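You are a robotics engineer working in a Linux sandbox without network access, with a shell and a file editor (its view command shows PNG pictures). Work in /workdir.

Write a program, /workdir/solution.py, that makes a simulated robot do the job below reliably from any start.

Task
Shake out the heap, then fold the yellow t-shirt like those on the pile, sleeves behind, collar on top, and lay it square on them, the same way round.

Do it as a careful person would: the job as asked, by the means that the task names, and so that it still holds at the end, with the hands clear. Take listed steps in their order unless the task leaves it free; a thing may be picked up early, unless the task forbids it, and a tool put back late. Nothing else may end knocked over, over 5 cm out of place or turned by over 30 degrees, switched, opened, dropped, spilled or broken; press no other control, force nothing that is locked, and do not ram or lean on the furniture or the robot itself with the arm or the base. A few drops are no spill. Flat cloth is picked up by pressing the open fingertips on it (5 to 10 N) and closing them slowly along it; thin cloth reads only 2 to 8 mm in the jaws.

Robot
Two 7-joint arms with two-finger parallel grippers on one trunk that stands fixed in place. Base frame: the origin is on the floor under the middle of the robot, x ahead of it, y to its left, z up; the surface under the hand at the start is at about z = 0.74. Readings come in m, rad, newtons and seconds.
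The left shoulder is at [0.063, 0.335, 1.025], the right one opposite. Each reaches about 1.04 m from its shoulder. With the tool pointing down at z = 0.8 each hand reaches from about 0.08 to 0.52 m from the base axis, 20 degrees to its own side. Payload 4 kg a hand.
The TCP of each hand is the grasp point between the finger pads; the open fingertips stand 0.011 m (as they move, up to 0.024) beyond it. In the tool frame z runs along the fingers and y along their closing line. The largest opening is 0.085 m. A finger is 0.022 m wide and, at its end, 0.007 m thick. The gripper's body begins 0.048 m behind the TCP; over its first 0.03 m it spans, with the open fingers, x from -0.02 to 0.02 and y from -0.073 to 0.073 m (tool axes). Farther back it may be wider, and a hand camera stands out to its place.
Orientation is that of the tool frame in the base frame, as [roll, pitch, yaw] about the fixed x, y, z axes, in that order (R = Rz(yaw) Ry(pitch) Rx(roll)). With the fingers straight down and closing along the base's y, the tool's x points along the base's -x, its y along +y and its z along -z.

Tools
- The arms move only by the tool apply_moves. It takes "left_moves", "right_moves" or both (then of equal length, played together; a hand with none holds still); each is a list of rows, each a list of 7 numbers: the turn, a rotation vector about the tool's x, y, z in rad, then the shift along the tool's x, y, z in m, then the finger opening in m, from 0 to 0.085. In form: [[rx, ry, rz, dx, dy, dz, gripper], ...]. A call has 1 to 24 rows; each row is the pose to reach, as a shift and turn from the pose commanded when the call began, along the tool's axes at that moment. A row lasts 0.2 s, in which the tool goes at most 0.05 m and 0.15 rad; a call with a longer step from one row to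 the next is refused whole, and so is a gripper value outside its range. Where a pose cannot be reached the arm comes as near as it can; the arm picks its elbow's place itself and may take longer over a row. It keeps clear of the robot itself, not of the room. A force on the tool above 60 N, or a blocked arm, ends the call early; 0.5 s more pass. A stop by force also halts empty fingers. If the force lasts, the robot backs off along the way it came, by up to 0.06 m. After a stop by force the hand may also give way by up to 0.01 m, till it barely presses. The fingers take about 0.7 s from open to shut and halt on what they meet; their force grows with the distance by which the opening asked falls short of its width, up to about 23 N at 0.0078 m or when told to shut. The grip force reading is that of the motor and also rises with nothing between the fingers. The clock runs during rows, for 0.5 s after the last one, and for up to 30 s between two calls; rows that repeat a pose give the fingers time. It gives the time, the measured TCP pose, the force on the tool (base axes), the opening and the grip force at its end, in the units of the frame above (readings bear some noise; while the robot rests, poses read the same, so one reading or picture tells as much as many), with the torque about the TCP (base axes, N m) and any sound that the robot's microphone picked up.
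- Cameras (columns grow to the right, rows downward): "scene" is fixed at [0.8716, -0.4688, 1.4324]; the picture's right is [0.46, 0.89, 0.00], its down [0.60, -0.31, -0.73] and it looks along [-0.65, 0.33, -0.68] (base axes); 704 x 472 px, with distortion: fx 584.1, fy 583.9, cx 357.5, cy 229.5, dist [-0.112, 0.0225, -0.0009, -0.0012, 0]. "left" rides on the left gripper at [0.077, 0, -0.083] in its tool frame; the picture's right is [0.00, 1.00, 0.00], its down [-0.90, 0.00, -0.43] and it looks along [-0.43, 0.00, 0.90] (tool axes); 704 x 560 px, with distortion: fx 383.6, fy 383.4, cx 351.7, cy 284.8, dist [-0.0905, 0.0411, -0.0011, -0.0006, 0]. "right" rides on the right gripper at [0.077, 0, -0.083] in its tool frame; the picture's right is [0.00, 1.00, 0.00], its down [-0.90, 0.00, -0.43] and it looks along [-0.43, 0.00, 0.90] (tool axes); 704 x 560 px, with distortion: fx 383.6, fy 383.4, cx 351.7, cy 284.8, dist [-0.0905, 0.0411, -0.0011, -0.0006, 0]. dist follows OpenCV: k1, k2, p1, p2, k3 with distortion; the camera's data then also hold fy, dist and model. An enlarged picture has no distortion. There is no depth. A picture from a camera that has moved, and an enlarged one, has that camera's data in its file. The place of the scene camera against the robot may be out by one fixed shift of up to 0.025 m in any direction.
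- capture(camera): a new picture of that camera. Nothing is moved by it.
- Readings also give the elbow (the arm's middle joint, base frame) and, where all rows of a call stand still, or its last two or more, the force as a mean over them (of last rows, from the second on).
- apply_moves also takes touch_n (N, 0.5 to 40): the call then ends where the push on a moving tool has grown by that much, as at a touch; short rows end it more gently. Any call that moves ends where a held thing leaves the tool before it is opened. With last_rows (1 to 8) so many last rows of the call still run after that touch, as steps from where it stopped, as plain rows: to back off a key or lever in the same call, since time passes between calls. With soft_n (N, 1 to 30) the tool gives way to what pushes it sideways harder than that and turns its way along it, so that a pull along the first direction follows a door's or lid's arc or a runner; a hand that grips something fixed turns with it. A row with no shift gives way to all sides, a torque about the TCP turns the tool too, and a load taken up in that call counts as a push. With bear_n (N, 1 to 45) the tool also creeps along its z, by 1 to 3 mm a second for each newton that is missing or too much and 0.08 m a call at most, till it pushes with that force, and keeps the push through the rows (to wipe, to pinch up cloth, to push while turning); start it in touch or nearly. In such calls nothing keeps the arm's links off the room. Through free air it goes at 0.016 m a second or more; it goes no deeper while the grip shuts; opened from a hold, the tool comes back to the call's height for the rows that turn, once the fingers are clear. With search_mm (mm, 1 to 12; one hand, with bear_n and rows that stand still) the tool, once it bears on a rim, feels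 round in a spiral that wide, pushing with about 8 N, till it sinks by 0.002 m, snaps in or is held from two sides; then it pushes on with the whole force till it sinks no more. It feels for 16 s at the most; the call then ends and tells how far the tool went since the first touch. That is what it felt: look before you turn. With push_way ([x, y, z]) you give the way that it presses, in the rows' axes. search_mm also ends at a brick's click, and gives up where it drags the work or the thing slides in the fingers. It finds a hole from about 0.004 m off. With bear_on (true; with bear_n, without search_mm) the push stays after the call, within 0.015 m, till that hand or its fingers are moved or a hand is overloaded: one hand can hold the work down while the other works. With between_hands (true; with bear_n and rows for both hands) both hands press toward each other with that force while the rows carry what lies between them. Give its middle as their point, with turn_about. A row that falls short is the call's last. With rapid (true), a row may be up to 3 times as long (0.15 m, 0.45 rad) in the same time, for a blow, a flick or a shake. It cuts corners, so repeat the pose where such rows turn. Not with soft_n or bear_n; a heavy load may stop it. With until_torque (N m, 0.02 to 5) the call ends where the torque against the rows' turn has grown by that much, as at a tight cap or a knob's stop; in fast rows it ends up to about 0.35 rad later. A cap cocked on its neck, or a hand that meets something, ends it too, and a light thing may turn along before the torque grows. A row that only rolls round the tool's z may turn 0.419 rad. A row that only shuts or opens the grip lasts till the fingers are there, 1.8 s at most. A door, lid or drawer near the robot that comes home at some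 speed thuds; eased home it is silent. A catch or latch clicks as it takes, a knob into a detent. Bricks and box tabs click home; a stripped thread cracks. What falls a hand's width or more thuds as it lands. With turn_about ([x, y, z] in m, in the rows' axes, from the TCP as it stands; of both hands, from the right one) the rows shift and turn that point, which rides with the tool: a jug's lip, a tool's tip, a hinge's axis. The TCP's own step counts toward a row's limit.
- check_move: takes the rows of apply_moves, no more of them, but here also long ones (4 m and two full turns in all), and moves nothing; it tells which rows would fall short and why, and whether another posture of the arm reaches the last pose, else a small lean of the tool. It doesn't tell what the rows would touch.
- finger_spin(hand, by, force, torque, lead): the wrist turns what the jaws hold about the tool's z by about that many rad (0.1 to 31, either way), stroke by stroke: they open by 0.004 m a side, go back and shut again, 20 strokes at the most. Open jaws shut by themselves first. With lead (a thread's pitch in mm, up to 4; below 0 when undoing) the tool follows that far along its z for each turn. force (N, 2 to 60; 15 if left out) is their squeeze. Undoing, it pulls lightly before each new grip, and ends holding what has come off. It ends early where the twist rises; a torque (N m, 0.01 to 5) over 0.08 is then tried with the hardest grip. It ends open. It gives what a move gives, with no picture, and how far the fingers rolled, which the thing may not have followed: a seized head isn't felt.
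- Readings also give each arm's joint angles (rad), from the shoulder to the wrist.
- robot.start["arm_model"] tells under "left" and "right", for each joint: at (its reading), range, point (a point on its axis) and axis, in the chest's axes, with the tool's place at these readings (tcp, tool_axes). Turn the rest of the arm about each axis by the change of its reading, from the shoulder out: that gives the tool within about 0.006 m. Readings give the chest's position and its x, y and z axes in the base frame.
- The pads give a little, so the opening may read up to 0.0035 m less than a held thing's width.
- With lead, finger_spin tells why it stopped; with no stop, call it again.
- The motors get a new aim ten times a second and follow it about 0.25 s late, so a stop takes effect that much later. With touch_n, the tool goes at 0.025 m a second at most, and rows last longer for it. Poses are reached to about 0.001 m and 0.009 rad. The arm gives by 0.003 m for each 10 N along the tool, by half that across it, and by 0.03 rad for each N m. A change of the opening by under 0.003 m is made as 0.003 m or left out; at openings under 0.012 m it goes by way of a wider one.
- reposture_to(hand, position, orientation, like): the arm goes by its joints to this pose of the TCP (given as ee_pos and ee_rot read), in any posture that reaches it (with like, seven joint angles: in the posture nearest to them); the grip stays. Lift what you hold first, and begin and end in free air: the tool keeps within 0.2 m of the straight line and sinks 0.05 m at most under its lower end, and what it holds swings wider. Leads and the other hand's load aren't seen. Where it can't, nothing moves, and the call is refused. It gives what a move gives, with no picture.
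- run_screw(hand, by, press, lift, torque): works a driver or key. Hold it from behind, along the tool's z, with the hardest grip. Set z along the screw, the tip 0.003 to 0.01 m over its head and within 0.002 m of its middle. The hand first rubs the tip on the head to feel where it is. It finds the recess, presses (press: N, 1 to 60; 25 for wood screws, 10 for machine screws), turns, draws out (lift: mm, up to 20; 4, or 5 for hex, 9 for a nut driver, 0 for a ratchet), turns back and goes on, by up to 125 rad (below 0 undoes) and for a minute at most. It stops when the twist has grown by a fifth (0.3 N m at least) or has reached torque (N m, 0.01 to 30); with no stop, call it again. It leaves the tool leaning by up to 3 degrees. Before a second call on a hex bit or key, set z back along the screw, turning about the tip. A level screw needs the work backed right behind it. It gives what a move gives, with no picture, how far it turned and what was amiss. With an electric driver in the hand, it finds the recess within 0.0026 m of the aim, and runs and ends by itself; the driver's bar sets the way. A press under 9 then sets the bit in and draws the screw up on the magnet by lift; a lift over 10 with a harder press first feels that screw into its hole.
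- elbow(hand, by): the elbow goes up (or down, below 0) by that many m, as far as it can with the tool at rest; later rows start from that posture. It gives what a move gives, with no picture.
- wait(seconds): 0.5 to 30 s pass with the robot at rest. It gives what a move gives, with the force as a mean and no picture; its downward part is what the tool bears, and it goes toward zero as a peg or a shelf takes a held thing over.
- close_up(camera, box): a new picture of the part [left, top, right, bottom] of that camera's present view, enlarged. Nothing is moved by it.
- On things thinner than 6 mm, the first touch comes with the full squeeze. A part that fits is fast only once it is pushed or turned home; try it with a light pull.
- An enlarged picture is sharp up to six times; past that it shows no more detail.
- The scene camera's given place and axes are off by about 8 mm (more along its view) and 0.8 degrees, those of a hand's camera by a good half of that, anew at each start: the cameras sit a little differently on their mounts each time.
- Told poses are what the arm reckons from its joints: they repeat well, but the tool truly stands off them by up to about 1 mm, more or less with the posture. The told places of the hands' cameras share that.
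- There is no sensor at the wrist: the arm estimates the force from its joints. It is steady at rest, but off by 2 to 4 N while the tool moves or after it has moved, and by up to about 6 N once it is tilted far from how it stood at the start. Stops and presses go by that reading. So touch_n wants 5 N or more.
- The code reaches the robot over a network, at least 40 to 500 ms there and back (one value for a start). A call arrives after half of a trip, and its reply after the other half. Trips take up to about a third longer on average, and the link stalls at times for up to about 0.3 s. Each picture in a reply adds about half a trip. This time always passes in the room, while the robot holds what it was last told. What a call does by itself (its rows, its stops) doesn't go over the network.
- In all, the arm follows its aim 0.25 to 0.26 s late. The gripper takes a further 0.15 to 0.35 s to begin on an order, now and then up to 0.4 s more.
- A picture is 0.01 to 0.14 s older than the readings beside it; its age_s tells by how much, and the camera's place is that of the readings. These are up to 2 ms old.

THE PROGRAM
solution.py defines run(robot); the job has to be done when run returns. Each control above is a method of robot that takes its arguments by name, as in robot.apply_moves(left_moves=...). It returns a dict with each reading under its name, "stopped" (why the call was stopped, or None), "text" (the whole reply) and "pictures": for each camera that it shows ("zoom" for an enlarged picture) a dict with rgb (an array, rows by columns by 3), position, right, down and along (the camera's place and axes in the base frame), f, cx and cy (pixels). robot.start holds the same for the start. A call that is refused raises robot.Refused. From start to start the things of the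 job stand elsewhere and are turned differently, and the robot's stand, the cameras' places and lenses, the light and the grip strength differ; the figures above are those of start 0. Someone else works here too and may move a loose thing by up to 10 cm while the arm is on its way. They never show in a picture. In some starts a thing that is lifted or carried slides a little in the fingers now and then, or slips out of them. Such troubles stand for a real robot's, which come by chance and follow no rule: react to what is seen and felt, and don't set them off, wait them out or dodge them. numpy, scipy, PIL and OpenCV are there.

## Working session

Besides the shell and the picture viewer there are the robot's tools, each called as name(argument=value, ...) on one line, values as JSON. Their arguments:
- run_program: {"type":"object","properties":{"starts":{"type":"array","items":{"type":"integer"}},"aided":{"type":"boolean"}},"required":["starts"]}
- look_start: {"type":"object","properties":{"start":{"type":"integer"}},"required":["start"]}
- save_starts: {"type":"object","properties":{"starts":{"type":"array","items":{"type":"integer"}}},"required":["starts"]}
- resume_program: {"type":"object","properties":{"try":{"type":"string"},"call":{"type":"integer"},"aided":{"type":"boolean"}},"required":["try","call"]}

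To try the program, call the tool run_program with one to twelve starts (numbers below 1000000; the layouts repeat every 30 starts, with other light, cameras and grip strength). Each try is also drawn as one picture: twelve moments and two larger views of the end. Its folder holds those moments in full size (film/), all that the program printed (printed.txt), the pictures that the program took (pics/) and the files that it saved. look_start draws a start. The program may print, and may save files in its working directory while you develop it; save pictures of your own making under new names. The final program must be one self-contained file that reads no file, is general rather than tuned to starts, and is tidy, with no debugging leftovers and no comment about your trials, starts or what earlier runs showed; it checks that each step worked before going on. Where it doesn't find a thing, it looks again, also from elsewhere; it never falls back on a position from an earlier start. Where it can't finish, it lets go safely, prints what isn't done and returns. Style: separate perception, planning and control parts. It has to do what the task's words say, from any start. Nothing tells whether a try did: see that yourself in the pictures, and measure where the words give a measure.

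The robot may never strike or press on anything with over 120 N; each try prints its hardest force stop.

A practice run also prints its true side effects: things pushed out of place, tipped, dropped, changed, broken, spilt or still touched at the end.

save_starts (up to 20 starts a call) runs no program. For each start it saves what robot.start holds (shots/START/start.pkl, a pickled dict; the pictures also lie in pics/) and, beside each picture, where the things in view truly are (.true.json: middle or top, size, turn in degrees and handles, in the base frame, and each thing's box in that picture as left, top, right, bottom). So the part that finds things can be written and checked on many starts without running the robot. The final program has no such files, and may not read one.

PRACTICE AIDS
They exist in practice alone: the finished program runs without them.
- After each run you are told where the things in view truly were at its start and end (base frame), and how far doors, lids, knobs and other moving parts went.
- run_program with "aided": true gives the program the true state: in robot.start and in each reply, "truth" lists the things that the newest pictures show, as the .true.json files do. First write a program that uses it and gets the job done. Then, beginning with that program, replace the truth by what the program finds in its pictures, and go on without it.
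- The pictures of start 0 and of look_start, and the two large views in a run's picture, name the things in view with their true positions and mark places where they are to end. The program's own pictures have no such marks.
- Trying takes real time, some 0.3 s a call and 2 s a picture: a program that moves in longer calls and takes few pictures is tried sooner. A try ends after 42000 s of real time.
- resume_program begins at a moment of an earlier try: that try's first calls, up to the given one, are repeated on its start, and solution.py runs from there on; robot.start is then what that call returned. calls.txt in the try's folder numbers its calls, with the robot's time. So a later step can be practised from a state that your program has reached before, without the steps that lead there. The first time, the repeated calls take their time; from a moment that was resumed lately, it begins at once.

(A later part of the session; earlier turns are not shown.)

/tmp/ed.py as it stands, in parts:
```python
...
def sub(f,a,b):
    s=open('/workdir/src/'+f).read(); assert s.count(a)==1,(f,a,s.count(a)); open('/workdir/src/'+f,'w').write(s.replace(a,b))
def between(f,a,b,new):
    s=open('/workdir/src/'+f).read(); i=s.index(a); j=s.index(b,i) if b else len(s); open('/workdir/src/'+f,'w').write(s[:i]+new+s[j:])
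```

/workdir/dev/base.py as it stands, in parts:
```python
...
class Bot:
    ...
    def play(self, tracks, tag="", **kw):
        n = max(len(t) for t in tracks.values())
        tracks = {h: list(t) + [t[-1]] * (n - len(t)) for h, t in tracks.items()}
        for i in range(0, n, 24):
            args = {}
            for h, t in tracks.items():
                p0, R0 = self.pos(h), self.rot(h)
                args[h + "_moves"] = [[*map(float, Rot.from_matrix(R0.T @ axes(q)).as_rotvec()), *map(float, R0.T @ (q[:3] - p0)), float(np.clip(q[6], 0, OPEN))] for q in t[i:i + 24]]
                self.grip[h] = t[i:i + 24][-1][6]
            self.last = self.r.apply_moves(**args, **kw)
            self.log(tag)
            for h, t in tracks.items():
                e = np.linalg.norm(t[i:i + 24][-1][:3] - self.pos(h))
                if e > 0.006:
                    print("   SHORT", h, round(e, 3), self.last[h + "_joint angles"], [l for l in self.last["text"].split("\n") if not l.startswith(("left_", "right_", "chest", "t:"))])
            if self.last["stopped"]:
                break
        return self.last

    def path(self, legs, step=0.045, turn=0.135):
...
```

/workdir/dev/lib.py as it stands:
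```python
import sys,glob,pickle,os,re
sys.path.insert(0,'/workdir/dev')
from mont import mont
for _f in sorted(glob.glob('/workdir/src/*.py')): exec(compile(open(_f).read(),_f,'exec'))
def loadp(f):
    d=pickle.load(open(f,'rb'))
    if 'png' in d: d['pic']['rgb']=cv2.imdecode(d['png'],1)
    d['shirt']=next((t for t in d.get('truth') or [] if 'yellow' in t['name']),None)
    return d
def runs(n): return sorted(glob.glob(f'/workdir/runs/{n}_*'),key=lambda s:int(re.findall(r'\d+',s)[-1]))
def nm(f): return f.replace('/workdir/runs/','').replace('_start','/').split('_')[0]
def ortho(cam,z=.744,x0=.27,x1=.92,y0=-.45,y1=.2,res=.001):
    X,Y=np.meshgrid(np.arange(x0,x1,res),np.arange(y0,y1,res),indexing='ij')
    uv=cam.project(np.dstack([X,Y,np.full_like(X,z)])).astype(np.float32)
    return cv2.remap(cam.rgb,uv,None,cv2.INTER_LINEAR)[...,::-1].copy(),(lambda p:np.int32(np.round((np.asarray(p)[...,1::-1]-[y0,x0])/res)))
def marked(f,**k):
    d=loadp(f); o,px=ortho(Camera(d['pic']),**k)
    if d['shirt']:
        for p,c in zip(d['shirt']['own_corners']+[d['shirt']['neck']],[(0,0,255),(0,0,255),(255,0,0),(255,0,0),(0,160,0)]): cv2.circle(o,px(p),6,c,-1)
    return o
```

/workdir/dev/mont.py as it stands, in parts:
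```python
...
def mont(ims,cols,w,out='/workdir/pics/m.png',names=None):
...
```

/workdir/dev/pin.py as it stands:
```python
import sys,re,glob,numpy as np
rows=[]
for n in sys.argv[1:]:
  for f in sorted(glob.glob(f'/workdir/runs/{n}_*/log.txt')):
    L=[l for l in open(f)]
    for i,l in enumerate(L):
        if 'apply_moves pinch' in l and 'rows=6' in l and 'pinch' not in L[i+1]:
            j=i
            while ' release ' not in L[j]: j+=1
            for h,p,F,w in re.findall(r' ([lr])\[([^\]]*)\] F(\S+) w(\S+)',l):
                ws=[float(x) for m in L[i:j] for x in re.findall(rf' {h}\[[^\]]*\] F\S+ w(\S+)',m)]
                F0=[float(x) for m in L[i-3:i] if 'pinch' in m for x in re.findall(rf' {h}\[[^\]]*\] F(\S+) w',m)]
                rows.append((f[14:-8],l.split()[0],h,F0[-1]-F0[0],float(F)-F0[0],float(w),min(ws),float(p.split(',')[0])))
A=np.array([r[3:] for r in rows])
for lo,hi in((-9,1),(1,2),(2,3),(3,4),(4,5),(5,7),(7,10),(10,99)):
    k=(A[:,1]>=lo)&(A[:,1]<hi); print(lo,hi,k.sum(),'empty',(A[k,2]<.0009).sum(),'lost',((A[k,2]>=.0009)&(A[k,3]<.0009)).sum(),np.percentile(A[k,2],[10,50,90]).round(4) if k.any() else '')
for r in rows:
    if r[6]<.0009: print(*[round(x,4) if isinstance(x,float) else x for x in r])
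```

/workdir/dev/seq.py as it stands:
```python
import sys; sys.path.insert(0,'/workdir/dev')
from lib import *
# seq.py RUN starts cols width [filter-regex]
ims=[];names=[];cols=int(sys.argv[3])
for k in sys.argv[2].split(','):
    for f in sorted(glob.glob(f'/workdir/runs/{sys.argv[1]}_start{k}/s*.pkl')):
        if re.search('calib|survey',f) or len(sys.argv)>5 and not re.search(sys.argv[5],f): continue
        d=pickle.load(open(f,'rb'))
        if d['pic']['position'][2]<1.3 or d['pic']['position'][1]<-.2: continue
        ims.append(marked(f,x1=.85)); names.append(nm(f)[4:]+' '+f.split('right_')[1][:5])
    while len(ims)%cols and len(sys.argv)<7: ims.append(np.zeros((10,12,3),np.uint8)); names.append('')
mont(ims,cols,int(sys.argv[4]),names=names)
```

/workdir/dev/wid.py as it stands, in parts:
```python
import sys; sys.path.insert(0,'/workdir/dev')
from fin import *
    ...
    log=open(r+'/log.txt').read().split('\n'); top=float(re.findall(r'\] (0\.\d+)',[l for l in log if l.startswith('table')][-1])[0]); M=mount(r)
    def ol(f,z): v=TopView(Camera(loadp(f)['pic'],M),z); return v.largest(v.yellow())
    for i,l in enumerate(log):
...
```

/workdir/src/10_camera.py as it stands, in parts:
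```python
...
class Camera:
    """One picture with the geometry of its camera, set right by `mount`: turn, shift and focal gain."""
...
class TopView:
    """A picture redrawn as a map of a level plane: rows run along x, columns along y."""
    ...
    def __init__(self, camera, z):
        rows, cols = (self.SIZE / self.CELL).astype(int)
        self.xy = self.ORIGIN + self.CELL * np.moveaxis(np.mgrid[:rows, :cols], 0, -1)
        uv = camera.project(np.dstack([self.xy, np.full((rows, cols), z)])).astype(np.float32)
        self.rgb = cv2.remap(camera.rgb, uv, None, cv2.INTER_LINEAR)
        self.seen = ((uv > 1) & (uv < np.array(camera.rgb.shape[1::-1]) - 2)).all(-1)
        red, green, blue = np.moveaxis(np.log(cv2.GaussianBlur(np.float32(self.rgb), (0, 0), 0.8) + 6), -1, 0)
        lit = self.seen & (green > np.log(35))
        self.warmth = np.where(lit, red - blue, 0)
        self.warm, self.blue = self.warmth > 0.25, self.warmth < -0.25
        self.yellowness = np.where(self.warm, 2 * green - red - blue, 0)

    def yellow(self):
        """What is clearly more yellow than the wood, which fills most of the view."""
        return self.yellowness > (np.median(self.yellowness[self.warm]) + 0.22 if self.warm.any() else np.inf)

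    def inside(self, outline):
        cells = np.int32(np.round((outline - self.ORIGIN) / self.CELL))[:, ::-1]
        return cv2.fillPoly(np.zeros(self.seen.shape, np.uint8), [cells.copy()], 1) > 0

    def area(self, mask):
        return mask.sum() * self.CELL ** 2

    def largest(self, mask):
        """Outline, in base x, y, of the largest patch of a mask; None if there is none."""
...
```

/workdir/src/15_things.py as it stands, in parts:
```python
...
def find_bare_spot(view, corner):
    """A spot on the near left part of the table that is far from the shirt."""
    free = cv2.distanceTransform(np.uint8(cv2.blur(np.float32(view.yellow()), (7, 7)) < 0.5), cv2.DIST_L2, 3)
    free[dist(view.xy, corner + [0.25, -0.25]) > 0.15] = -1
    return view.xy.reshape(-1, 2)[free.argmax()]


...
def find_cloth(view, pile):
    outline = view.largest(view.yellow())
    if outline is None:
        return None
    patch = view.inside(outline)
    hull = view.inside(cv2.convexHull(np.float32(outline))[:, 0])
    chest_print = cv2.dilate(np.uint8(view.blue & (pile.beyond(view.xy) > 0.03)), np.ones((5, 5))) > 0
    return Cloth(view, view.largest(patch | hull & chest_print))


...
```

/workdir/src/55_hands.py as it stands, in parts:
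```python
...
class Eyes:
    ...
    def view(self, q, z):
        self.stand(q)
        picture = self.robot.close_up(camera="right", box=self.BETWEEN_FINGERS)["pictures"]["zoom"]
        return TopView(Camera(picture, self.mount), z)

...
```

View /workdir/pics/m.png

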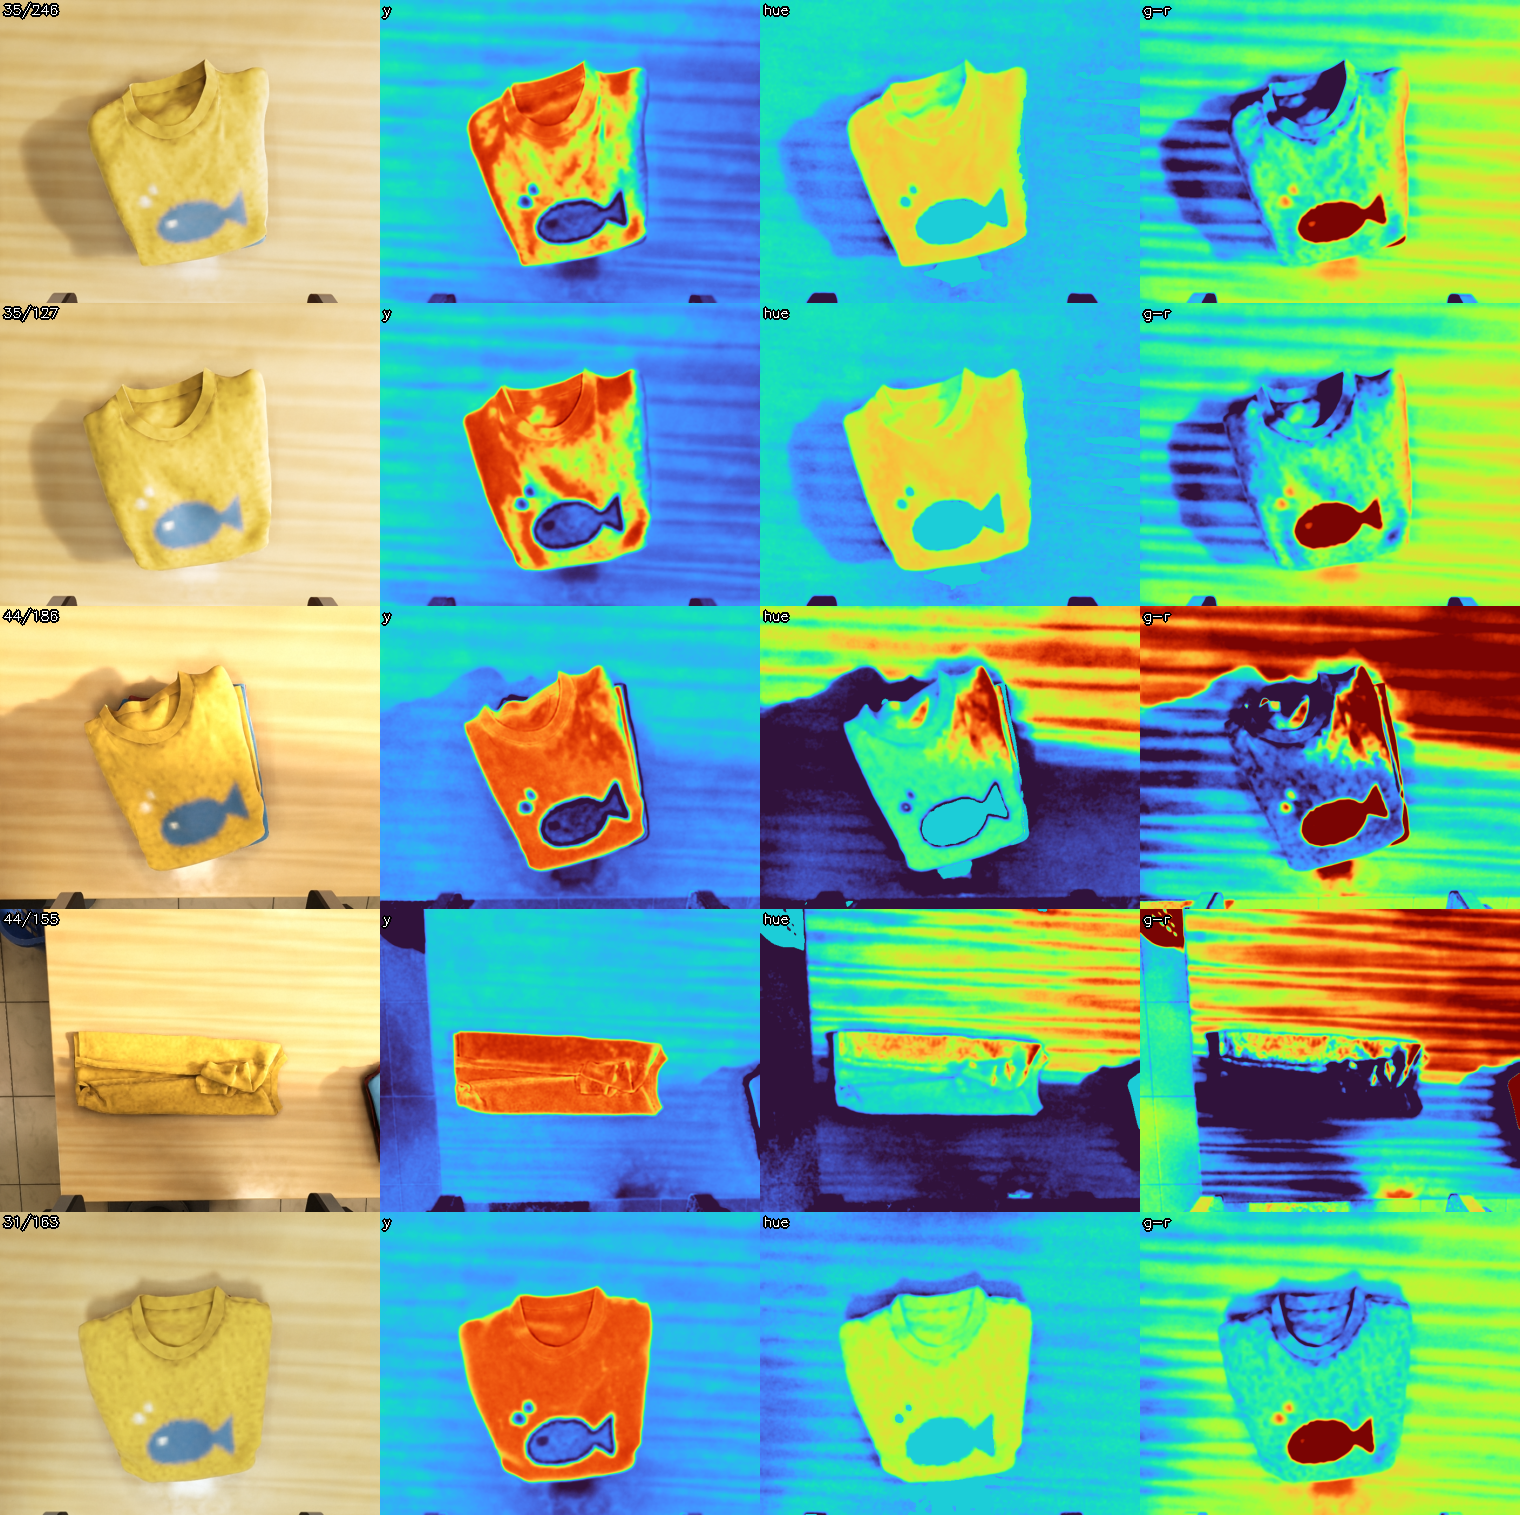

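```bash
cd /workdir && cat > /tmp/e.py <<'E'
import sys; sys.path.insert(0,'/workdir/dev')
from ed import *
between('10_camera.py','        self.warmth = np.where','    def inside','''        warmth = np.where(lit, red - blue, 0)
        self.blue = warmth < -0.25
        self.yellow = self.yellower_than_wood(green - blue, warmth, red > np.log(255))

    @staticmethod
    def yellower_than_wood(greenness, warmth, glaring):
        """Wood fills most of the view. The cloth is deeper in colour or, where it has a sheen, of another hue."""
        warm = warmth > 0.25
        if not warm.any():
            return warm
        depth, hue = 2 * greenness - warmth, greenness / np.maximum(warmth, 0.25)
        deep = warm & (depth > np.median(depth[warm]) + 0.22)
        beside = cv2.distanceTransform(np.uint8(cv2.blur(np.float32(deep), (7, 7)) < 0.5), cv2.DIST_L2, 3) < 20
        return deep | warm & beside & ~glaring & (hue > np.percentile(hue[warm & ~deep], 90) + 0.06)

''')
sub('15_things.py','np.float32(view.yellow())','np.float32(view.yellow)')
sub('15_things.py','view.largest(view.yellow())','view.largest(view.yellow)')
E
python3 /tmp/e.py; sed -i 's/\.yellow()/.yellow/g' dev/fin.py dev/fin2.py dev/wid.py dev/flat.py dev/seq.py; grep -n "warm\|yellow()" src/15* src/[3-6]*; cat > /tmp/c.py <<'E'
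import sys; sys.path.insert(0,'dev')
from lib import *
res=[]
def two(f):
    v=TopView(Camera(loadp(f)['pic']),.748)
    r,g,b=np.moveaxis(np.log(cv2.GaussianBlur(np.float32(v.rgb),(0,0),.8)+6),-1,0); warm=v.seen&(g>np.log(35))&(r-b>.25); y=2*g-r-b
    return v,v.largest(warm&(y>np.median(y[warm])+.22)),v.largest(v.yellow)
for run in ('018','019','028'):
  for r in runs(run):
    best=[]
    for f in sorted(glob.glob(r+'/s*pkl'))[:45]:
        if 'calib' in f: continue
        v,a,b=two(f)
        if a is None:
            if b is not None: print('NEW',f)
            continue
        best.append((cKDTree(a).query(b)[0].max(),f))
    res+=sorted(best)[-2:]
res.sort(reverse=True); print([(round(d*1e3),nm(f)) for d,f in res])
ims=[]
for d,f in res[:15]:
    v,a,b=two(f); im=cv2.resize(v.rgb[...,::-1],None,fx=2,fy=2); px=lambda o:np.int32((o-v.ORIGIN)/v.CELL*2+.5)[:,::-1].copy()
    cv2.polylines(im,[px(a)],True,(0,0,255),1); cv2.polylines(im,[px(b)],True,(255,0,0),1); c=px(b); m=(c.min(0)+c.max(0))/2; s=np.ptp(c,axis=0).max()+40
    ims.append(cv2.getRectSubPix(im,(int(s),int(s)),tuple(map(float,m))))
mont([cv2.resize(i,(400,400),interpolation=cv2.INTER_AREA) for i in ims],5,320,names=[nm(f) for d,f in res[:15]])
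E
time python3 /tmp/c.py
```

```text
[(57, '028/35/s019'), (30, '028/41/s033'), (30, '028/41/s016'), (29, '028/34/s033'), (29, '019/19/s016'), (28, '019/19/s022'), (28, '028/34/s022'), (26, '028/35/s022'), (19, '019/13/s022'), (19, '018/13/s022'), (19, '018/13/s016'), (19, '019/13/s033'), (17, '018/7/s196'), (15, '019/9/s151'), (13, '019/7/s019'), (13, '018/7/s019'), (13, '018/11/s033'), (12, '018/11/s022'), (10, '019/7/s022'), (10, '028/30/s033'), (10, '018/9/s164'), (9, '028/30/s016'), (8, '019/9/s033'), (8, '018/9/s175'), (6, '028/47/s172'), (6, '028/47/s093'), (6, '028/39/s033'), (6, '028/39/s022'), (5, '018/0/s066'), (5, '018/0/s016'), (5, '019/1/s162'), (4, '019/2/s022'), (4, '019/16/s016'), (3, '028/33/s033'), (3, '028/33/s022'), (3, '019/16/s033'), (3, '019/17/s151'), (3, '028/36/s186'), (3, '028/36/s131'), (3, '028/31/s186'), (3, '019/18/s150'), (3, '019/12/s174'), (3, '019/10/s152'), (3, '019/10/s033'), (3, '018/2/s180'), (3, '018/2/s022'), (3, '018/14/s077'), (3, '018/10/s022'), (3, '018/10/s016'), (3, '019/2/s148'), (3, '019/15/s161'), (2, '028/38/s033'), (2, '019/12/s033'), (2, '019/1/s055'), (2, '018/6/s044'), (2, '018/14/s022'), (2, '018/12/s077'), (2, '018/12/s033'), (2, '028/31/s293'), (2, '018/6/s147'), (2, '028/38/s151'), (2, '028/44/s220'), (2, '028/44/s186'), (2, '028/37/s033'), (2, '019/18/s081'), (2, '019/17/s139'), (2, '019/15/s149'), (2, '018/8/s149'), (2, '018/17/s184'), (2, '018/17/s171'), (1, '028/37/s151'), (0, '018/8/s136')]
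real	0m45.487s
user	0m40.776s
sys	0m6.111s
```

View /workdir/pics/m.png

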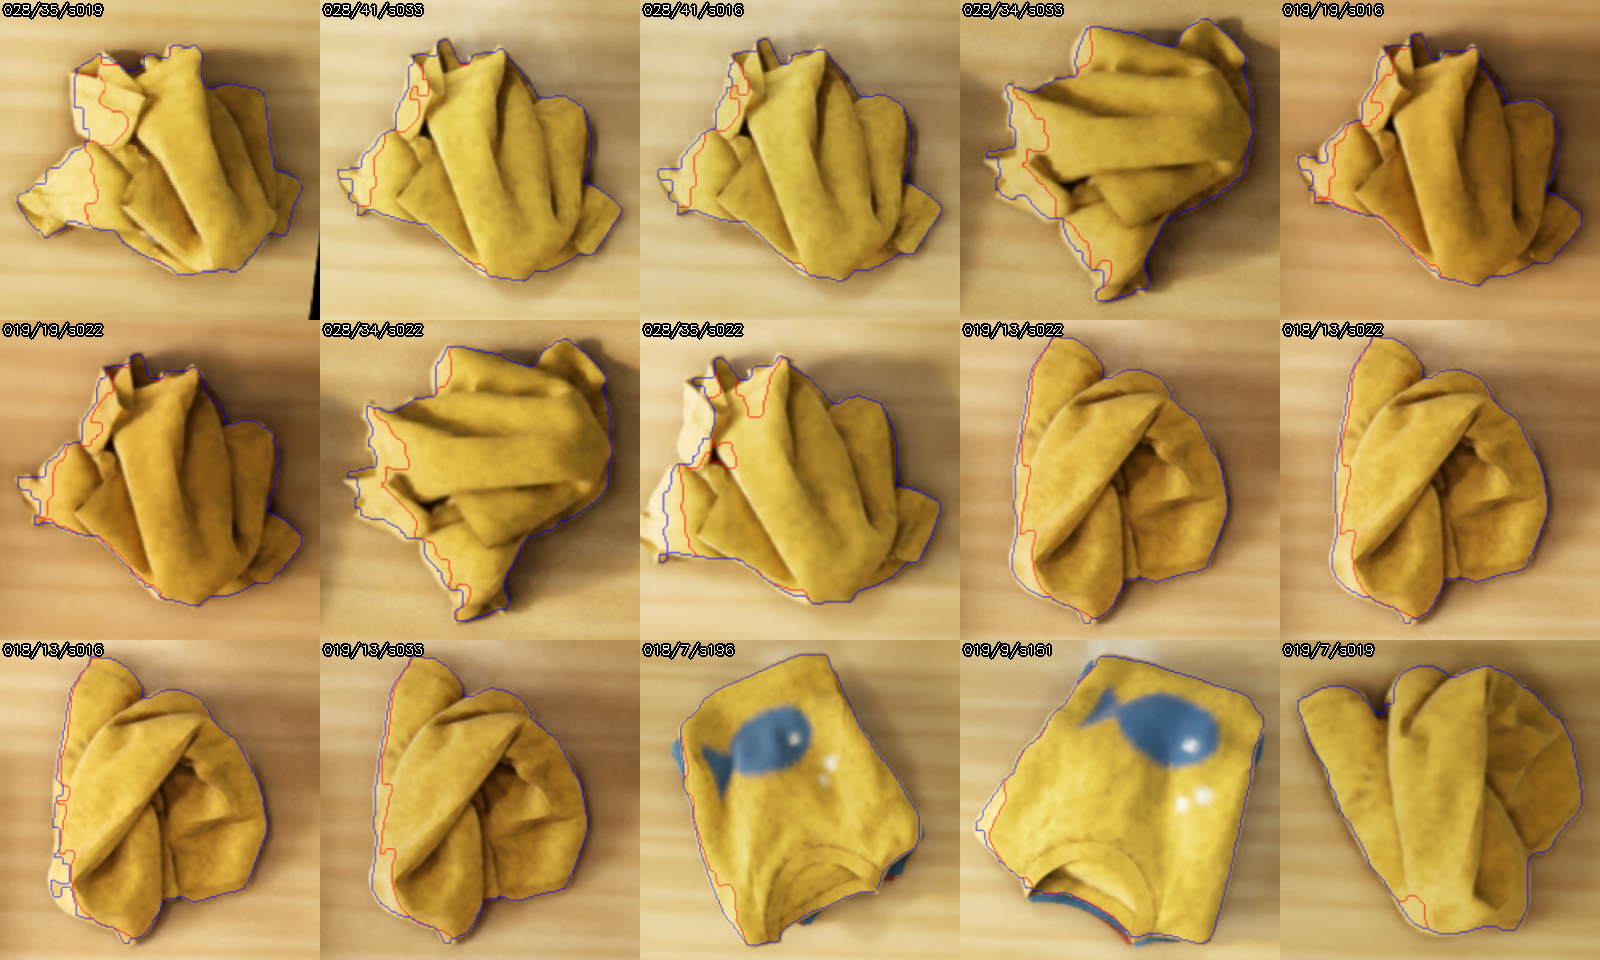

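```bash
cd /workdir && python3 dev/seq.py 028 47,44,36 10 160; grep -v '^#' runs/028_start47/log.txt | grep -v plans | cut -c1-100 | head -40; python3 dev/pin.py 028 | tail -12; grep -c SHORT runs/028*/log.txt
```

```text
VAR {'moves': 21, 'hem': 0.0, 'top': 0.006, 'again': 1}
mount [-0.0044, 0.0014, -0.002, 0.0022, 0.0052, 0.0039, -0.0041]
table 0.74 [0.29, 0.152] 0.7779 [0.4869, -0.6132] [0.1815, 0.2221]
hem 0.0289 0.0716
hem 0.0177 0.1265
pile (array([ 0.4878, -0.6116]), np.float64(-22.6), array([0.1797, 0.2191])) True
hem 0.0177 0.1265
frame [0.5714, 0.11] 268.3311 1.2167
hem 0.0082 0.1284
frame [0.573, 0.0972] 268.1686 1.3272
hem 0.0075 0.1255
frame [0.565, 0.1047] 267.421 1.3465
hem 0.0094 0.1263
frame [0.5618, 0.0928] 266.7805 1.139
hem 0.0078 0.1296
frame [0.562, 0.1015] 269.931 0.9977
frame [0.562, 0.1015] 269.931 0.9977
edges 0.1821 0.3352
frame [0.5839, 0.0998] 268.91 3.7683
frame [0.5576, 0.098] -88.8963 1.0558
frame [0.5883, 0.0967] 266.4472 3.4355
SETBACK a fold did not come out straight
hem 0.0384 0.0629
SETBACK the shirt is not shaken out
hem 0.0342 0.0928
hem 0.0093 0.1427
pile (array([ 0.487 , -0.6114]), np.float64(-22.6), array([0.1798, 0.2179])) True
hem 0.0093 0.1427
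frame [0.564, 0.0979] 269.2437 0.6321
frame [0.564, 0.0979] 269.2437 0.6321
edges 0.2025 0.3473
frame [0.6065, 0.1023] 268.1359 2.1079
frame [0.5597, 0.0992] -89.3884 0.5334
edges 0.2016 0.3482
frame [0.5834, 0.0997] 267.7008 5.2246
frame [0.5629, 0.1001] -88.4882 2.907
frame [0.5688, 0.1007] -89.9906 0.5551
-9 1 4 empty 0 lost 0 [0.0035 0.0037 0.0044]
1 2 2 empty 0 lost 0 [0.0024 0.0024 0.0024]
2 3 8 empty 0 lost 0 [0.0026 0.004  0.0047]
3 4 29 empty 1 lost 0 [0.0019 0.0031 0.0043]
4 5 56 empty 0 lost 0 [0.0019 0.003  0.0044]
5 7 152 empty 0 lost 0 [0.0024 0.0032 0.0061]
7 10 86 empty 0 lost 0 [0.0027 0.0044 0.008 ]
10 99 28 empty 0 lost 0 [0.0034 0.0058 0.0076]
028_start34 #254 l 1.7 3.7 0.0008 0.0008 0.514
runs/028_start30/log.txt:4
runs/028_start31/log.txt:10
runs/028_start33/log.txt:2
runs/028_start34/log.txt:5
runs/028_start35/log.txt:8
runs/028_start36/log.txt:11
runs/028_start37/log.txt:2
runs/028_start38/log.txt:3
runs/028_start39/log.txt:16
runs/028_start41/log.txt:15
runs/028_start44/log.txt:6
runs/028_start47/log.txt:3
```

View /workdir/pics/m.png

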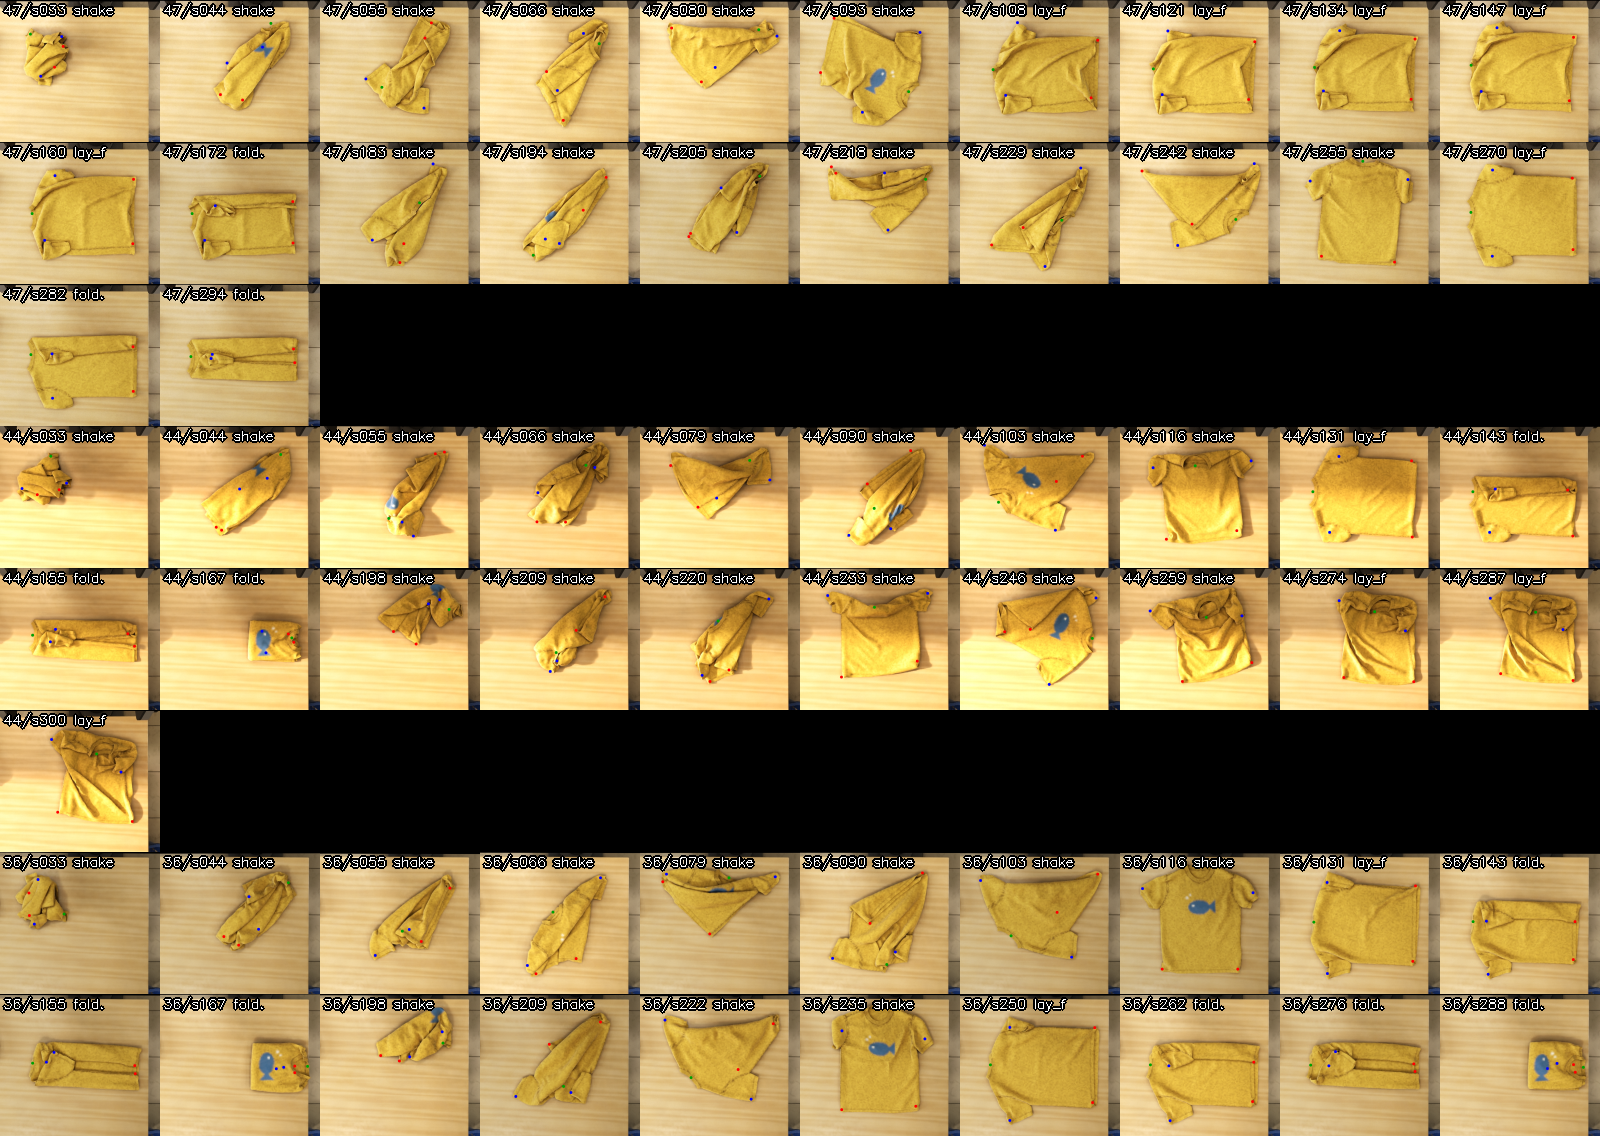

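```bash
cd /workdir && sed -n '/^#233/,/^#235/p;/^#259/,/^#287/p' runs/028_start44/log.txt | grep -v travel | cut -c1-420; grep -h SHORT runs/028*/log.txt | awk '{print $3}' | sort | uniq -c; grep SHORT runs/028_start{39,41,36}/log.txt | sed 's/runs.028_start//; s/.log.txt//; s/apply_moves//; s/t=.*rows/rows/' | cut -c1-260
```

```text
#233 close_up shake_out t=None real=3271 [0.791, [[0.65, 0.026, 0.742], [0.715, -0.282, 0.75], [0.382, -0.338, 0.756], [0.373, 0.068, 0.756]], 0.72, [0.43, -0.148, 0.742]]
hem 0.0164 0.1039
plans [0.2278, 0.0015] [4.2, 0.062]
#259 close_up shake_out t=None real=3626 [0.785, [[0.656, 0.085, 0.742], [0.733, -0.197, 0.742], [0.445, -0.328, 0.752], [0.465, 0.045, 0.762]], 0.71, [0.471, -0.1, 0.763]]
hem 0.0146 0.1034
#261 apply_moves stand t=749.8 real=3630 rows=1 r[0.459, -0.6, 1.081] F0.5 w0.0853 sw1 
#262 close_up lay_flat t=None real=3631 
pile (array([ 0.4785, -0.5996]), np.float64(14.8), array([0.1741, 0.2122])) True
hem 0.0146 0.1034
plans [0.1677, 0.0023] [0.2285, 0.0061]
#265 apply_moves pinch t=760.1 real=3639 rows=3 l[0.356, 0.017, 0.817] F0.4 w0.0312 sw3 r[0.633, 0.066, 0.814] F-0.2 w0.03 sw1 
#266 apply_moves pinch t=762.9 real=3647 rows=11 l[0.364, 0.008, 0.769] F3.8 w0.0316 sw6 r[0.642, 0.073, 0.765] F3.9 w0.0304 sw2 
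#267 apply_moves pinch t=764.7 real=3660 rows=6 l[0.366, 0.001, 0.766] F5.5 w0.004 sw7 r[0.644, 0.067, 0.766] F5.4 w0.0044 sw1 
#268 apply_moves follow t=769.7 real=3691 rows=18 l[0.403, -0.331, 1.2] F-0.2 w0.0036 sw-1 r[0.687, -0.36, 1.202] F0.9 w0.004 sw6 
#269 apply_moves follow t=773.9 real=3715 rows=17 l[0.421, 0.098, 0.767] F0.0 w0.0036 sw30 r[0.702, 0.079, 0.77] F-0.6 w0.004 sw-8 
#270 apply_moves release t=776.0 real=3724 rows=7 l[0.422, 0.148, 0.854] F0.8 w0.0276 sw17 r[0.687, 0.108, 0.859] F-1.0 w0.0281 sw-5 
#273 apply_moves stand t=784.6 real=3729 rows=1 r[0.45, -0.131, 1.3] F-0.1 w0.0853 sw2 
#274 close_up lay_flat t=None real=3730 [0.785, [[0.734, 0.093, 0.745], [0.717, -0.191, 0.742], [0.403, -0.21, 0.742], [0.526, 0.059, 0.756]], 0.71, [0.448, -0.066, 0.748]]
frame [0.5689, 0.1909] 267.4113 3.8743
hem 0.0113 0.1064
plans [0.3342, 0.0036] [0.2583, 0.0063]
#277 apply_moves pinch t=793.3 real=3736 rows=3 l[0.707, 0.094, 0.818] F0.6 w0.0316 sw3 r[0.413, 0.078, 0.814] F-0.5 w0.03 sw2 
#278 apply_moves pinch t=796.9 real=3748 rows=11 l[0.719, 0.089, 0.769] F2.3 w0.0316 sw4 r[0.421, 0.088, 0.765] F4.4 w0.03 sw2 
#279 apply_moves pinch t=798.7 real=3761 rows=6 l[0.718, 0.084, 0.765] F6.3 w0.0027 sw4 r[0.422, 0.084, 0.766] F4.5 w0.0036 sw1 
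#280 apply_moves follow t=803.7 real=3796 rows=18 l[0.683, -0.337, 1.192] F-1.0 w0.0027 sw-2 r[0.407, -0.346, 1.204] F-0.1 w0.0036 sw-1 
#281 apply_moves shake t=806.3 real=3815 rows=5 l[0.682, -0.336, 1.193] F-1.3 w0.0027 sw-2 r[0.407, -0.347, 1.204] F-0.6 w0.0036 sw-1 
#282 apply_moves follow t=811.1 real=3849 rows=17 l[0.708, 0.091, 0.765] F0.4 w0.0027 sw31 r[0.422, 0.09, 0.772] F0.7 w0.0036 sw-1 
#283 apply_moves release t=813.9 real=3858 rows=7 l[0.703, 0.147, 0.847] F-1.9 w0.0281 sw28 r[0.423, 0.122, 0.862] F0.5 w0.0284 sw-1 
#286 apply_moves stand t=820.9 real=3862 rows=1 r[0.45, -0.129, 1.3] F0.5 w0.0853 sw1 
#287 close_up lay_flat t=None real=3862 [0.779, [[0.729, 0.09, 0.748], [0.701, -0.204, 0.742], [0.393, -0.246, 0.748], [0.521, 0.049, 0.756]], 0.72, [0.45, -0.062, 0.75]]
     24 feel
     12 follow
     41 pinch
      5 release
      3 shake
39:#25  feel rows=18 r[0.513, 0.048, 0.764] F3.2 w0.0 sw2 SHORT 0.040 [0.691, 0.955, -0.007, 1.285, 0.012, 0.904, -0.703] stopped in row 10 (right hand): the force on the tool changed by as much as was asked; the commanded pose now 
39:#29  feel rows=18 r[0.533, -0.588, 0.801] F5.6 w0.0 sw1 SHORT 0.027 [-0.496, 0.801, 0.002, 1.491, 0.007, 0.85, 0.494] stopped in row 14 (right hand): the force on the tool changed by as much as was asked; the commanded pose now 
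39:#112  pinch rows=11 l[0.71, 0.084, 0.781] F-0.8 w0.0304 sw9 SHORT 0.019 [0.34, 1.353, -0.035, 0.305, 0.0, 1.58, 1.269] r[0.77, -0.24, 0.781] F2.1 w0.0584 sw50 SHORT 0.023 [0.115, 1.47, 0.209, 0.019, -0.232, 1.705, 1.412]  right hand out of reach, approached
39:#113  pinch rows=5 r[0.773, -0.241, 0.768] F1.8 w0.0584 sw30 SHORT 0.010 [0.117, 1.48, 0.372, 0.033, -0.398, 1.679, 1.421]  right hand out of reach, approached as far as the arm can: row 4 (row 4: joint 4 at its end (1 is at the shoulder); short by 0.006 m 
39:#115  pinch rows=6 l[0.709, 0.082, 0.766] F4.7 w0.0028 sw8 r[0.76, -0.241, 0.77] F2.0 w0.0035 sw-15 SHORT 0.011 [0.169, 1.335, 0.363, 0.387, -0.386, 1.494, 1.496] 
39:#116  follow rows=6 l[0.648, 0.085, 0.811] F-0.5 w0.0028 sw4 r[0.629, -0.235, 0.874] F1.9 w0.0035 sw-16 SHORT 0.009 [0.4, 0.782, 0.421, 1.307, -0.302, 1.086, 1.573] 
39:#117  follow rows=6 l[0.588, 0.088, 0.775] F0.2 w0.0028 sw-15 r[0.505, -0.228, 0.782] F2.7 w0.0035 sw-11 SHORT 0.009 [0.668, 0.679, 0.342, 2.299, -0.353, -0.264, 1.443] 
39:#118  release rows=7 l[0.544, 0.09, 0.864] F-0.7 w0.0276 sw-13 r[0.46, -0.223, 0.869] F1.6 w0.0283 sw-18 SHORT 0.009 [1.114, 0.428, 0.799, 2.367, -0.429, 0.017, 1.525] 
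39:#156  pinch rows=11 r[0.527, -0.582, 0.814] F6.4 w0.0479 sw1 SHORT 0.018 [-0.499, 0.754, 0.012, 1.541, -0.037, 0.826, 0.529] stopped in row 11 (right hand): the force on the tool changed by as much as was asked; the commanded pose now 
39:#157  pinch rows=4 r[0.527, -0.582, 0.813] F7.9 w0.0483 sw1 SHORT 0.017 [-0.494, 0.759, 0.016, 1.532, -0.03, 0.833, 0.529] stopped in row 4 (right hand): the force on the tool changed by as much as was asked; the commanded pose now l
39:#234  pinch rows=11 l[0.708, 0.092, 0.777] F0.8 w0.0318 sw5 SHORT 0.014 [0.335, 1.346, 0.0, 0.337, -0.033, 1.564, 1.269] r[0.768, -0.23, 0.777] F-0.3 w0.0584 sw53 SHORT 0.019 [0.131, 1.475, 0.251, 0.019, -0.276, 1.703, 1.412]  right hand out of reach, appro
39:#235  pinch rows=4 r[0.77, -0.231, 0.768] F1.9 w0.0584 sw31 SHORT 0.010 [0.133, 1.478, 0.297, 0.038, -0.318, 1.679, 1.417]  right hand out of reach, approached as far as the arm can: row 3 (row 3: joint 4 at its end (1 is at the shoulder); short by 0.006 m 
39:#237  pinch rows=6 l[0.706, 0.09, 0.766] F5.1 w0.0035 sw4 r[0.757, -0.231, 0.77] F3.3 w0.0035 sw-11 SHORT 0.011 [0.173, 1.33, 0.276, 0.393, -0.295, 1.485, 1.473] 
39:#238  follow rows=6 l[0.645, 0.092, 0.811] F-1.0 w0.0024 sw2 r[0.629, -0.227, 0.87] F1.8 w0.0035 sw-12 SHORT 0.010 [0.367, 0.775, 0.325, 1.309, -0.225, 1.059, 1.52] 
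39:#239  follow rows=6 l[0.585, 0.093, 0.774] F0.0 w0.0024 sw-15 r[0.512, -0.222, 0.78] F1.2 w0.0035 sw-13 SHORT 0.008 [0.709, 0.696, 0.391, 2.283, -0.232, -0.255, 1.319] 
39:#240  release rows=7 l[0.539, 0.095, 0.862] F-0.8 w0.0283 sw-14 r[0.466, -0.218, 0.868] F0.0 w0.0283 sw-17 SHORT 0.008 [1.091, 0.435, 0.768, 2.354, -0.284, 0.005, 1.384] 
41:#25  feel rows=18 r[0.598, 0.04, 0.765] F2.0 w0.0 sw2 SHORT 0.041 [0.604, 1.096, 0.002, 0.946, 0.005, 1.103, -0.609] stopped in row 10 (right hand): the force on the tool changed by as much as was asked; the commanded pose now 
41:#29  feel rows=18 r[0.475, -0.606, 0.802] F3.9 w0.0 sw1 SHORT 0.028 [-0.592, 0.73, -0.003, 1.646, 0.005, 0.764, 0.583] stopped in row 14 (right hand): the force on the tool changed by as much as was asked; the commanded pose now 
41:#37  pinch rows=6 r[0.506, -0.346, 0.771] F14.0 w0.0073 sw2 SHORT 0.007 [-0.152, 0.714, -0.031, 1.866, -0.208, 0.565, 0.265] 
41:#123  pinch rows=11 l[0.714, 0.073, 0.769] F2.0 w0.0304 sw9 r[0.76, -0.245, 0.771] F0.8 w0.057 sw50 SHORT 0.010 [0.113, 1.485, 0.18, 0.021, -0.197, 1.726, 1.401]  right hand out of reach, approached as far as the arm can: row 10 (row 10: joint 4 at its end 
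41:#124  pinch rows=6 l[0.708, 0.074, 0.767] F3.1 w0.0024 sw6 r[0.748, -0.244, 0.772] F1.1 w0.0038 sw-5 SHORT 0.011 [0.14, 1.333, 0.176, 0.377, -0.194, 1.527, 1.443] 
41:#125  follow rows=6 l[0.648, 0.078, 0.818] F2.7 w0.0024 sw2 r[0.625, -0.238, 0.867] F0.5 w0.0038 sw-7 SHORT 0.010 [0.286, 0.766, 0.211, 1.316, -0.14, 1.052, 1.452] 
41:#126  follow rows=6 l[0.59, 0.08, 0.781] F1.6 w0.0024 sw-14 r[0.512, -0.23, 0.783] F0.2 w0.0038 sw-16 SHORT 0.009 [0.749, 0.7, 0.461, 2.286, -0.093, -0.239, 1.155] 
41:#127  release rows=7 l[0.544, 0.082, 0.869] F1.3 w0.0283 sw-13 r[0.466, -0.224, 0.87] F0.8 w0.028 sw-17 SHORT 0.009 [1.087, 0.429, 0.78, 2.354, -0.119, 0.016, 1.208] 
41:#165  pinch rows=11 r[0.471, -0.595, 0.812] F7.7 w0.0448 sw1 SHORT 0.014 [-0.586, 0.691, 0.002, 1.691, -0.03, 0.744, 0.611] stopped in row 11 (right hand): the force on the tool changed by as much as was asked; the commanded pose now 
41:#166  pinch rows=3 r[0.471, -0.596, 0.812] F6.7 w0.0409 sw1 SHORT 0.015 [-0.581, 0.688, 0.005, 1.695, -0.024, 0.74, 0.606] stopped in row 3 (right hand): the force on the tool changed by as much as was asked; the commanded pose now l
41:#277  pinch rows=11 l[0.713, 0.084, 0.773] F2.6 w0.0304 sw7 SHORT 0.009 [0.34, 1.368, -0.016, 0.293, -0.023, 1.567, 1.278] r[0.768, -0.24, 0.775] F0.9 w0.0581 sw56 SHORT 0.016 [0.115, 1.478, 0.267, 0.021, -0.291, 1.707, 1.41]  right hand out of reach, appro
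41:#278  pinch rows=4 r[0.769, -0.241, 0.767] F1.1 w0.0581 sw41 SHORT 0.008 [0.115, 1.485, 0.29, 0.028, -0.316, 1.689, 1.414]  right hand out of reach, approached as far as the arm can: row 3 (row 3: joint 4 at its end (1 is at the shoulder); short by 0.005 m 
41:#280  pinch rows=6 l[0.709, 0.081, 0.766] F5.9 w0.0028 sw7 r[0.757, -0.24, 0.768] F0.8 w0.0046 sw-11 SHORT 0.008 [0.161, 1.339, 0.284, 0.379, -0.304, 1.501, 1.478] 
41:#281  follow rows=6 l[0.648, 0.084, 0.815] F1.4 w0.0028 sw3 r[0.626, -0.235, 0.871] F0.1 w0.0038 sw-12 SHORT 0.008 [0.358, 0.77, 0.332, 1.319, -0.23, 1.061, 1.52] 
41:#283  release rows=7 l[0.541, 0.088, 0.865] F0.7 w0.0276 sw-14 r[0.459, -0.224, 0.867] F0.5 w0.028 sw-17 SHORT 0.007 [1.093, 0.428, 0.777, 2.372, -0.297, 0.003, 1.389] 
36:#25  feel rows=18 r[0.596, 0.042, 0.764] F2.5 w0.0 sw3 SHORT 0.040 [0.599, 1.094, -0.017, 0.951, 0.021, 1.096, -0.616] stopped in row 10 (right hand): the force on the tool changed by as much as was asked; the commanded pose now 
36:#29  feel rows=18 r[0.461, -0.56, 0.802] F4.2 w0.0 sw2 SHORT 0.028 [-0.538, 0.675, -0.016, 1.773, 0.009, 0.696, 0.52] stopped in row 14 (right hand): the force on the tool changed by as much as was asked; the commanded pose now 
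36:#37  pinch rows=6 r[0.533, -0.195, 0.771] F13.5 w0.0065 sw-0 SHORT 0.007 [0.326, 0.822, 0.038, 1.581, 0.023, 0.829, -1.283] 
36:#189  pinch rows=11 r[0.456, -0.554, 0.811] F3.6 w0.048 sw1 SHORT 0.014 [-0.527, 0.639, 0.007, 1.812, -0.038, 0.681, 0.557] stopped in row 11 (right hand): the force on the tool changed by as much as was asked; the commanded pose now 
36:#190  pinch rows=3 r[0.456, -0.554, 0.811] F4.6 w0.048 sw1 SHORT 0.014 [-0.527, 0.639, 0.005, 1.813, -0.037, 0.677, 0.559] stopped in row 3 (right hand): the force on the tool changed by as much as was asked; the commanded pose now l
36:#266  pinch rows=11 l[0.717, 0.086, 0.782] F-0.5 w0.0307 sw9 SHORT 0.019 [0.33, 1.36, -0.037, 0.286, -0.007, 1.574, 1.255] r[0.768, -0.242, 0.782] F-0.2 w0.0581 sw58 SHORT 0.024 [0.115, 1.468, 0.288, 0.019, -0.312, 1.716, 1.428]  right hand out of reach, ap
36:#267  pinch rows=5 r[0.771, -0.242, 0.769] F-0.2 w0.0581 sw28 SHORT 0.011 [0.119, 1.478, 0.394, 0.035, -0.415, 1.686, 1.431]  right hand out of reach, approached as far as the arm can: row 4 (row 4: joint 4 at its end (1 is at the shoulder); short by 0.006 
36:#269  pinch rows=6 l[0.716, 0.083, 0.766] F3.8 w0.0029 sw8 r[0.758, -0.242, 0.771] F0.0 w0.0036 sw-16 SHORT 0.011 [0.173, 1.337, 0.379, 0.379, -0.393, 1.506, 1.506] 
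36:#270  follow rows=6 l[0.651, 0.086, 0.816] F0.3 w0.0029 sw4 r[0.634, -0.238, 0.869] F0.1 w0.0036 sw-17 SHORT 0.011 [0.401, 0.798, 0.435, 1.297, -0.314, 1.082, 1.59] 
36:#271  follow rows=6 l[0.587, 0.088, 0.774] F-0.5 w0.0029 sw-15 r[0.518, -0.232, 0.782] F-1.2 w0.0036 sw-11 SHORT 0.009 [0.639, 0.686, 0.328, 2.269, -0.394, -0.255, 1.515] 
36:#272  release rows=7 l[0.542, 0.09, 0.864] F-0.9 w0.0276 sw-13 r[0.471, -0.228, 0.87] F-0.2 w0.0276 sw-17 SHORT 0.010 [1.045, 0.429, 0.75, 2.353, -0.471, 0.0, 1.599] 
```

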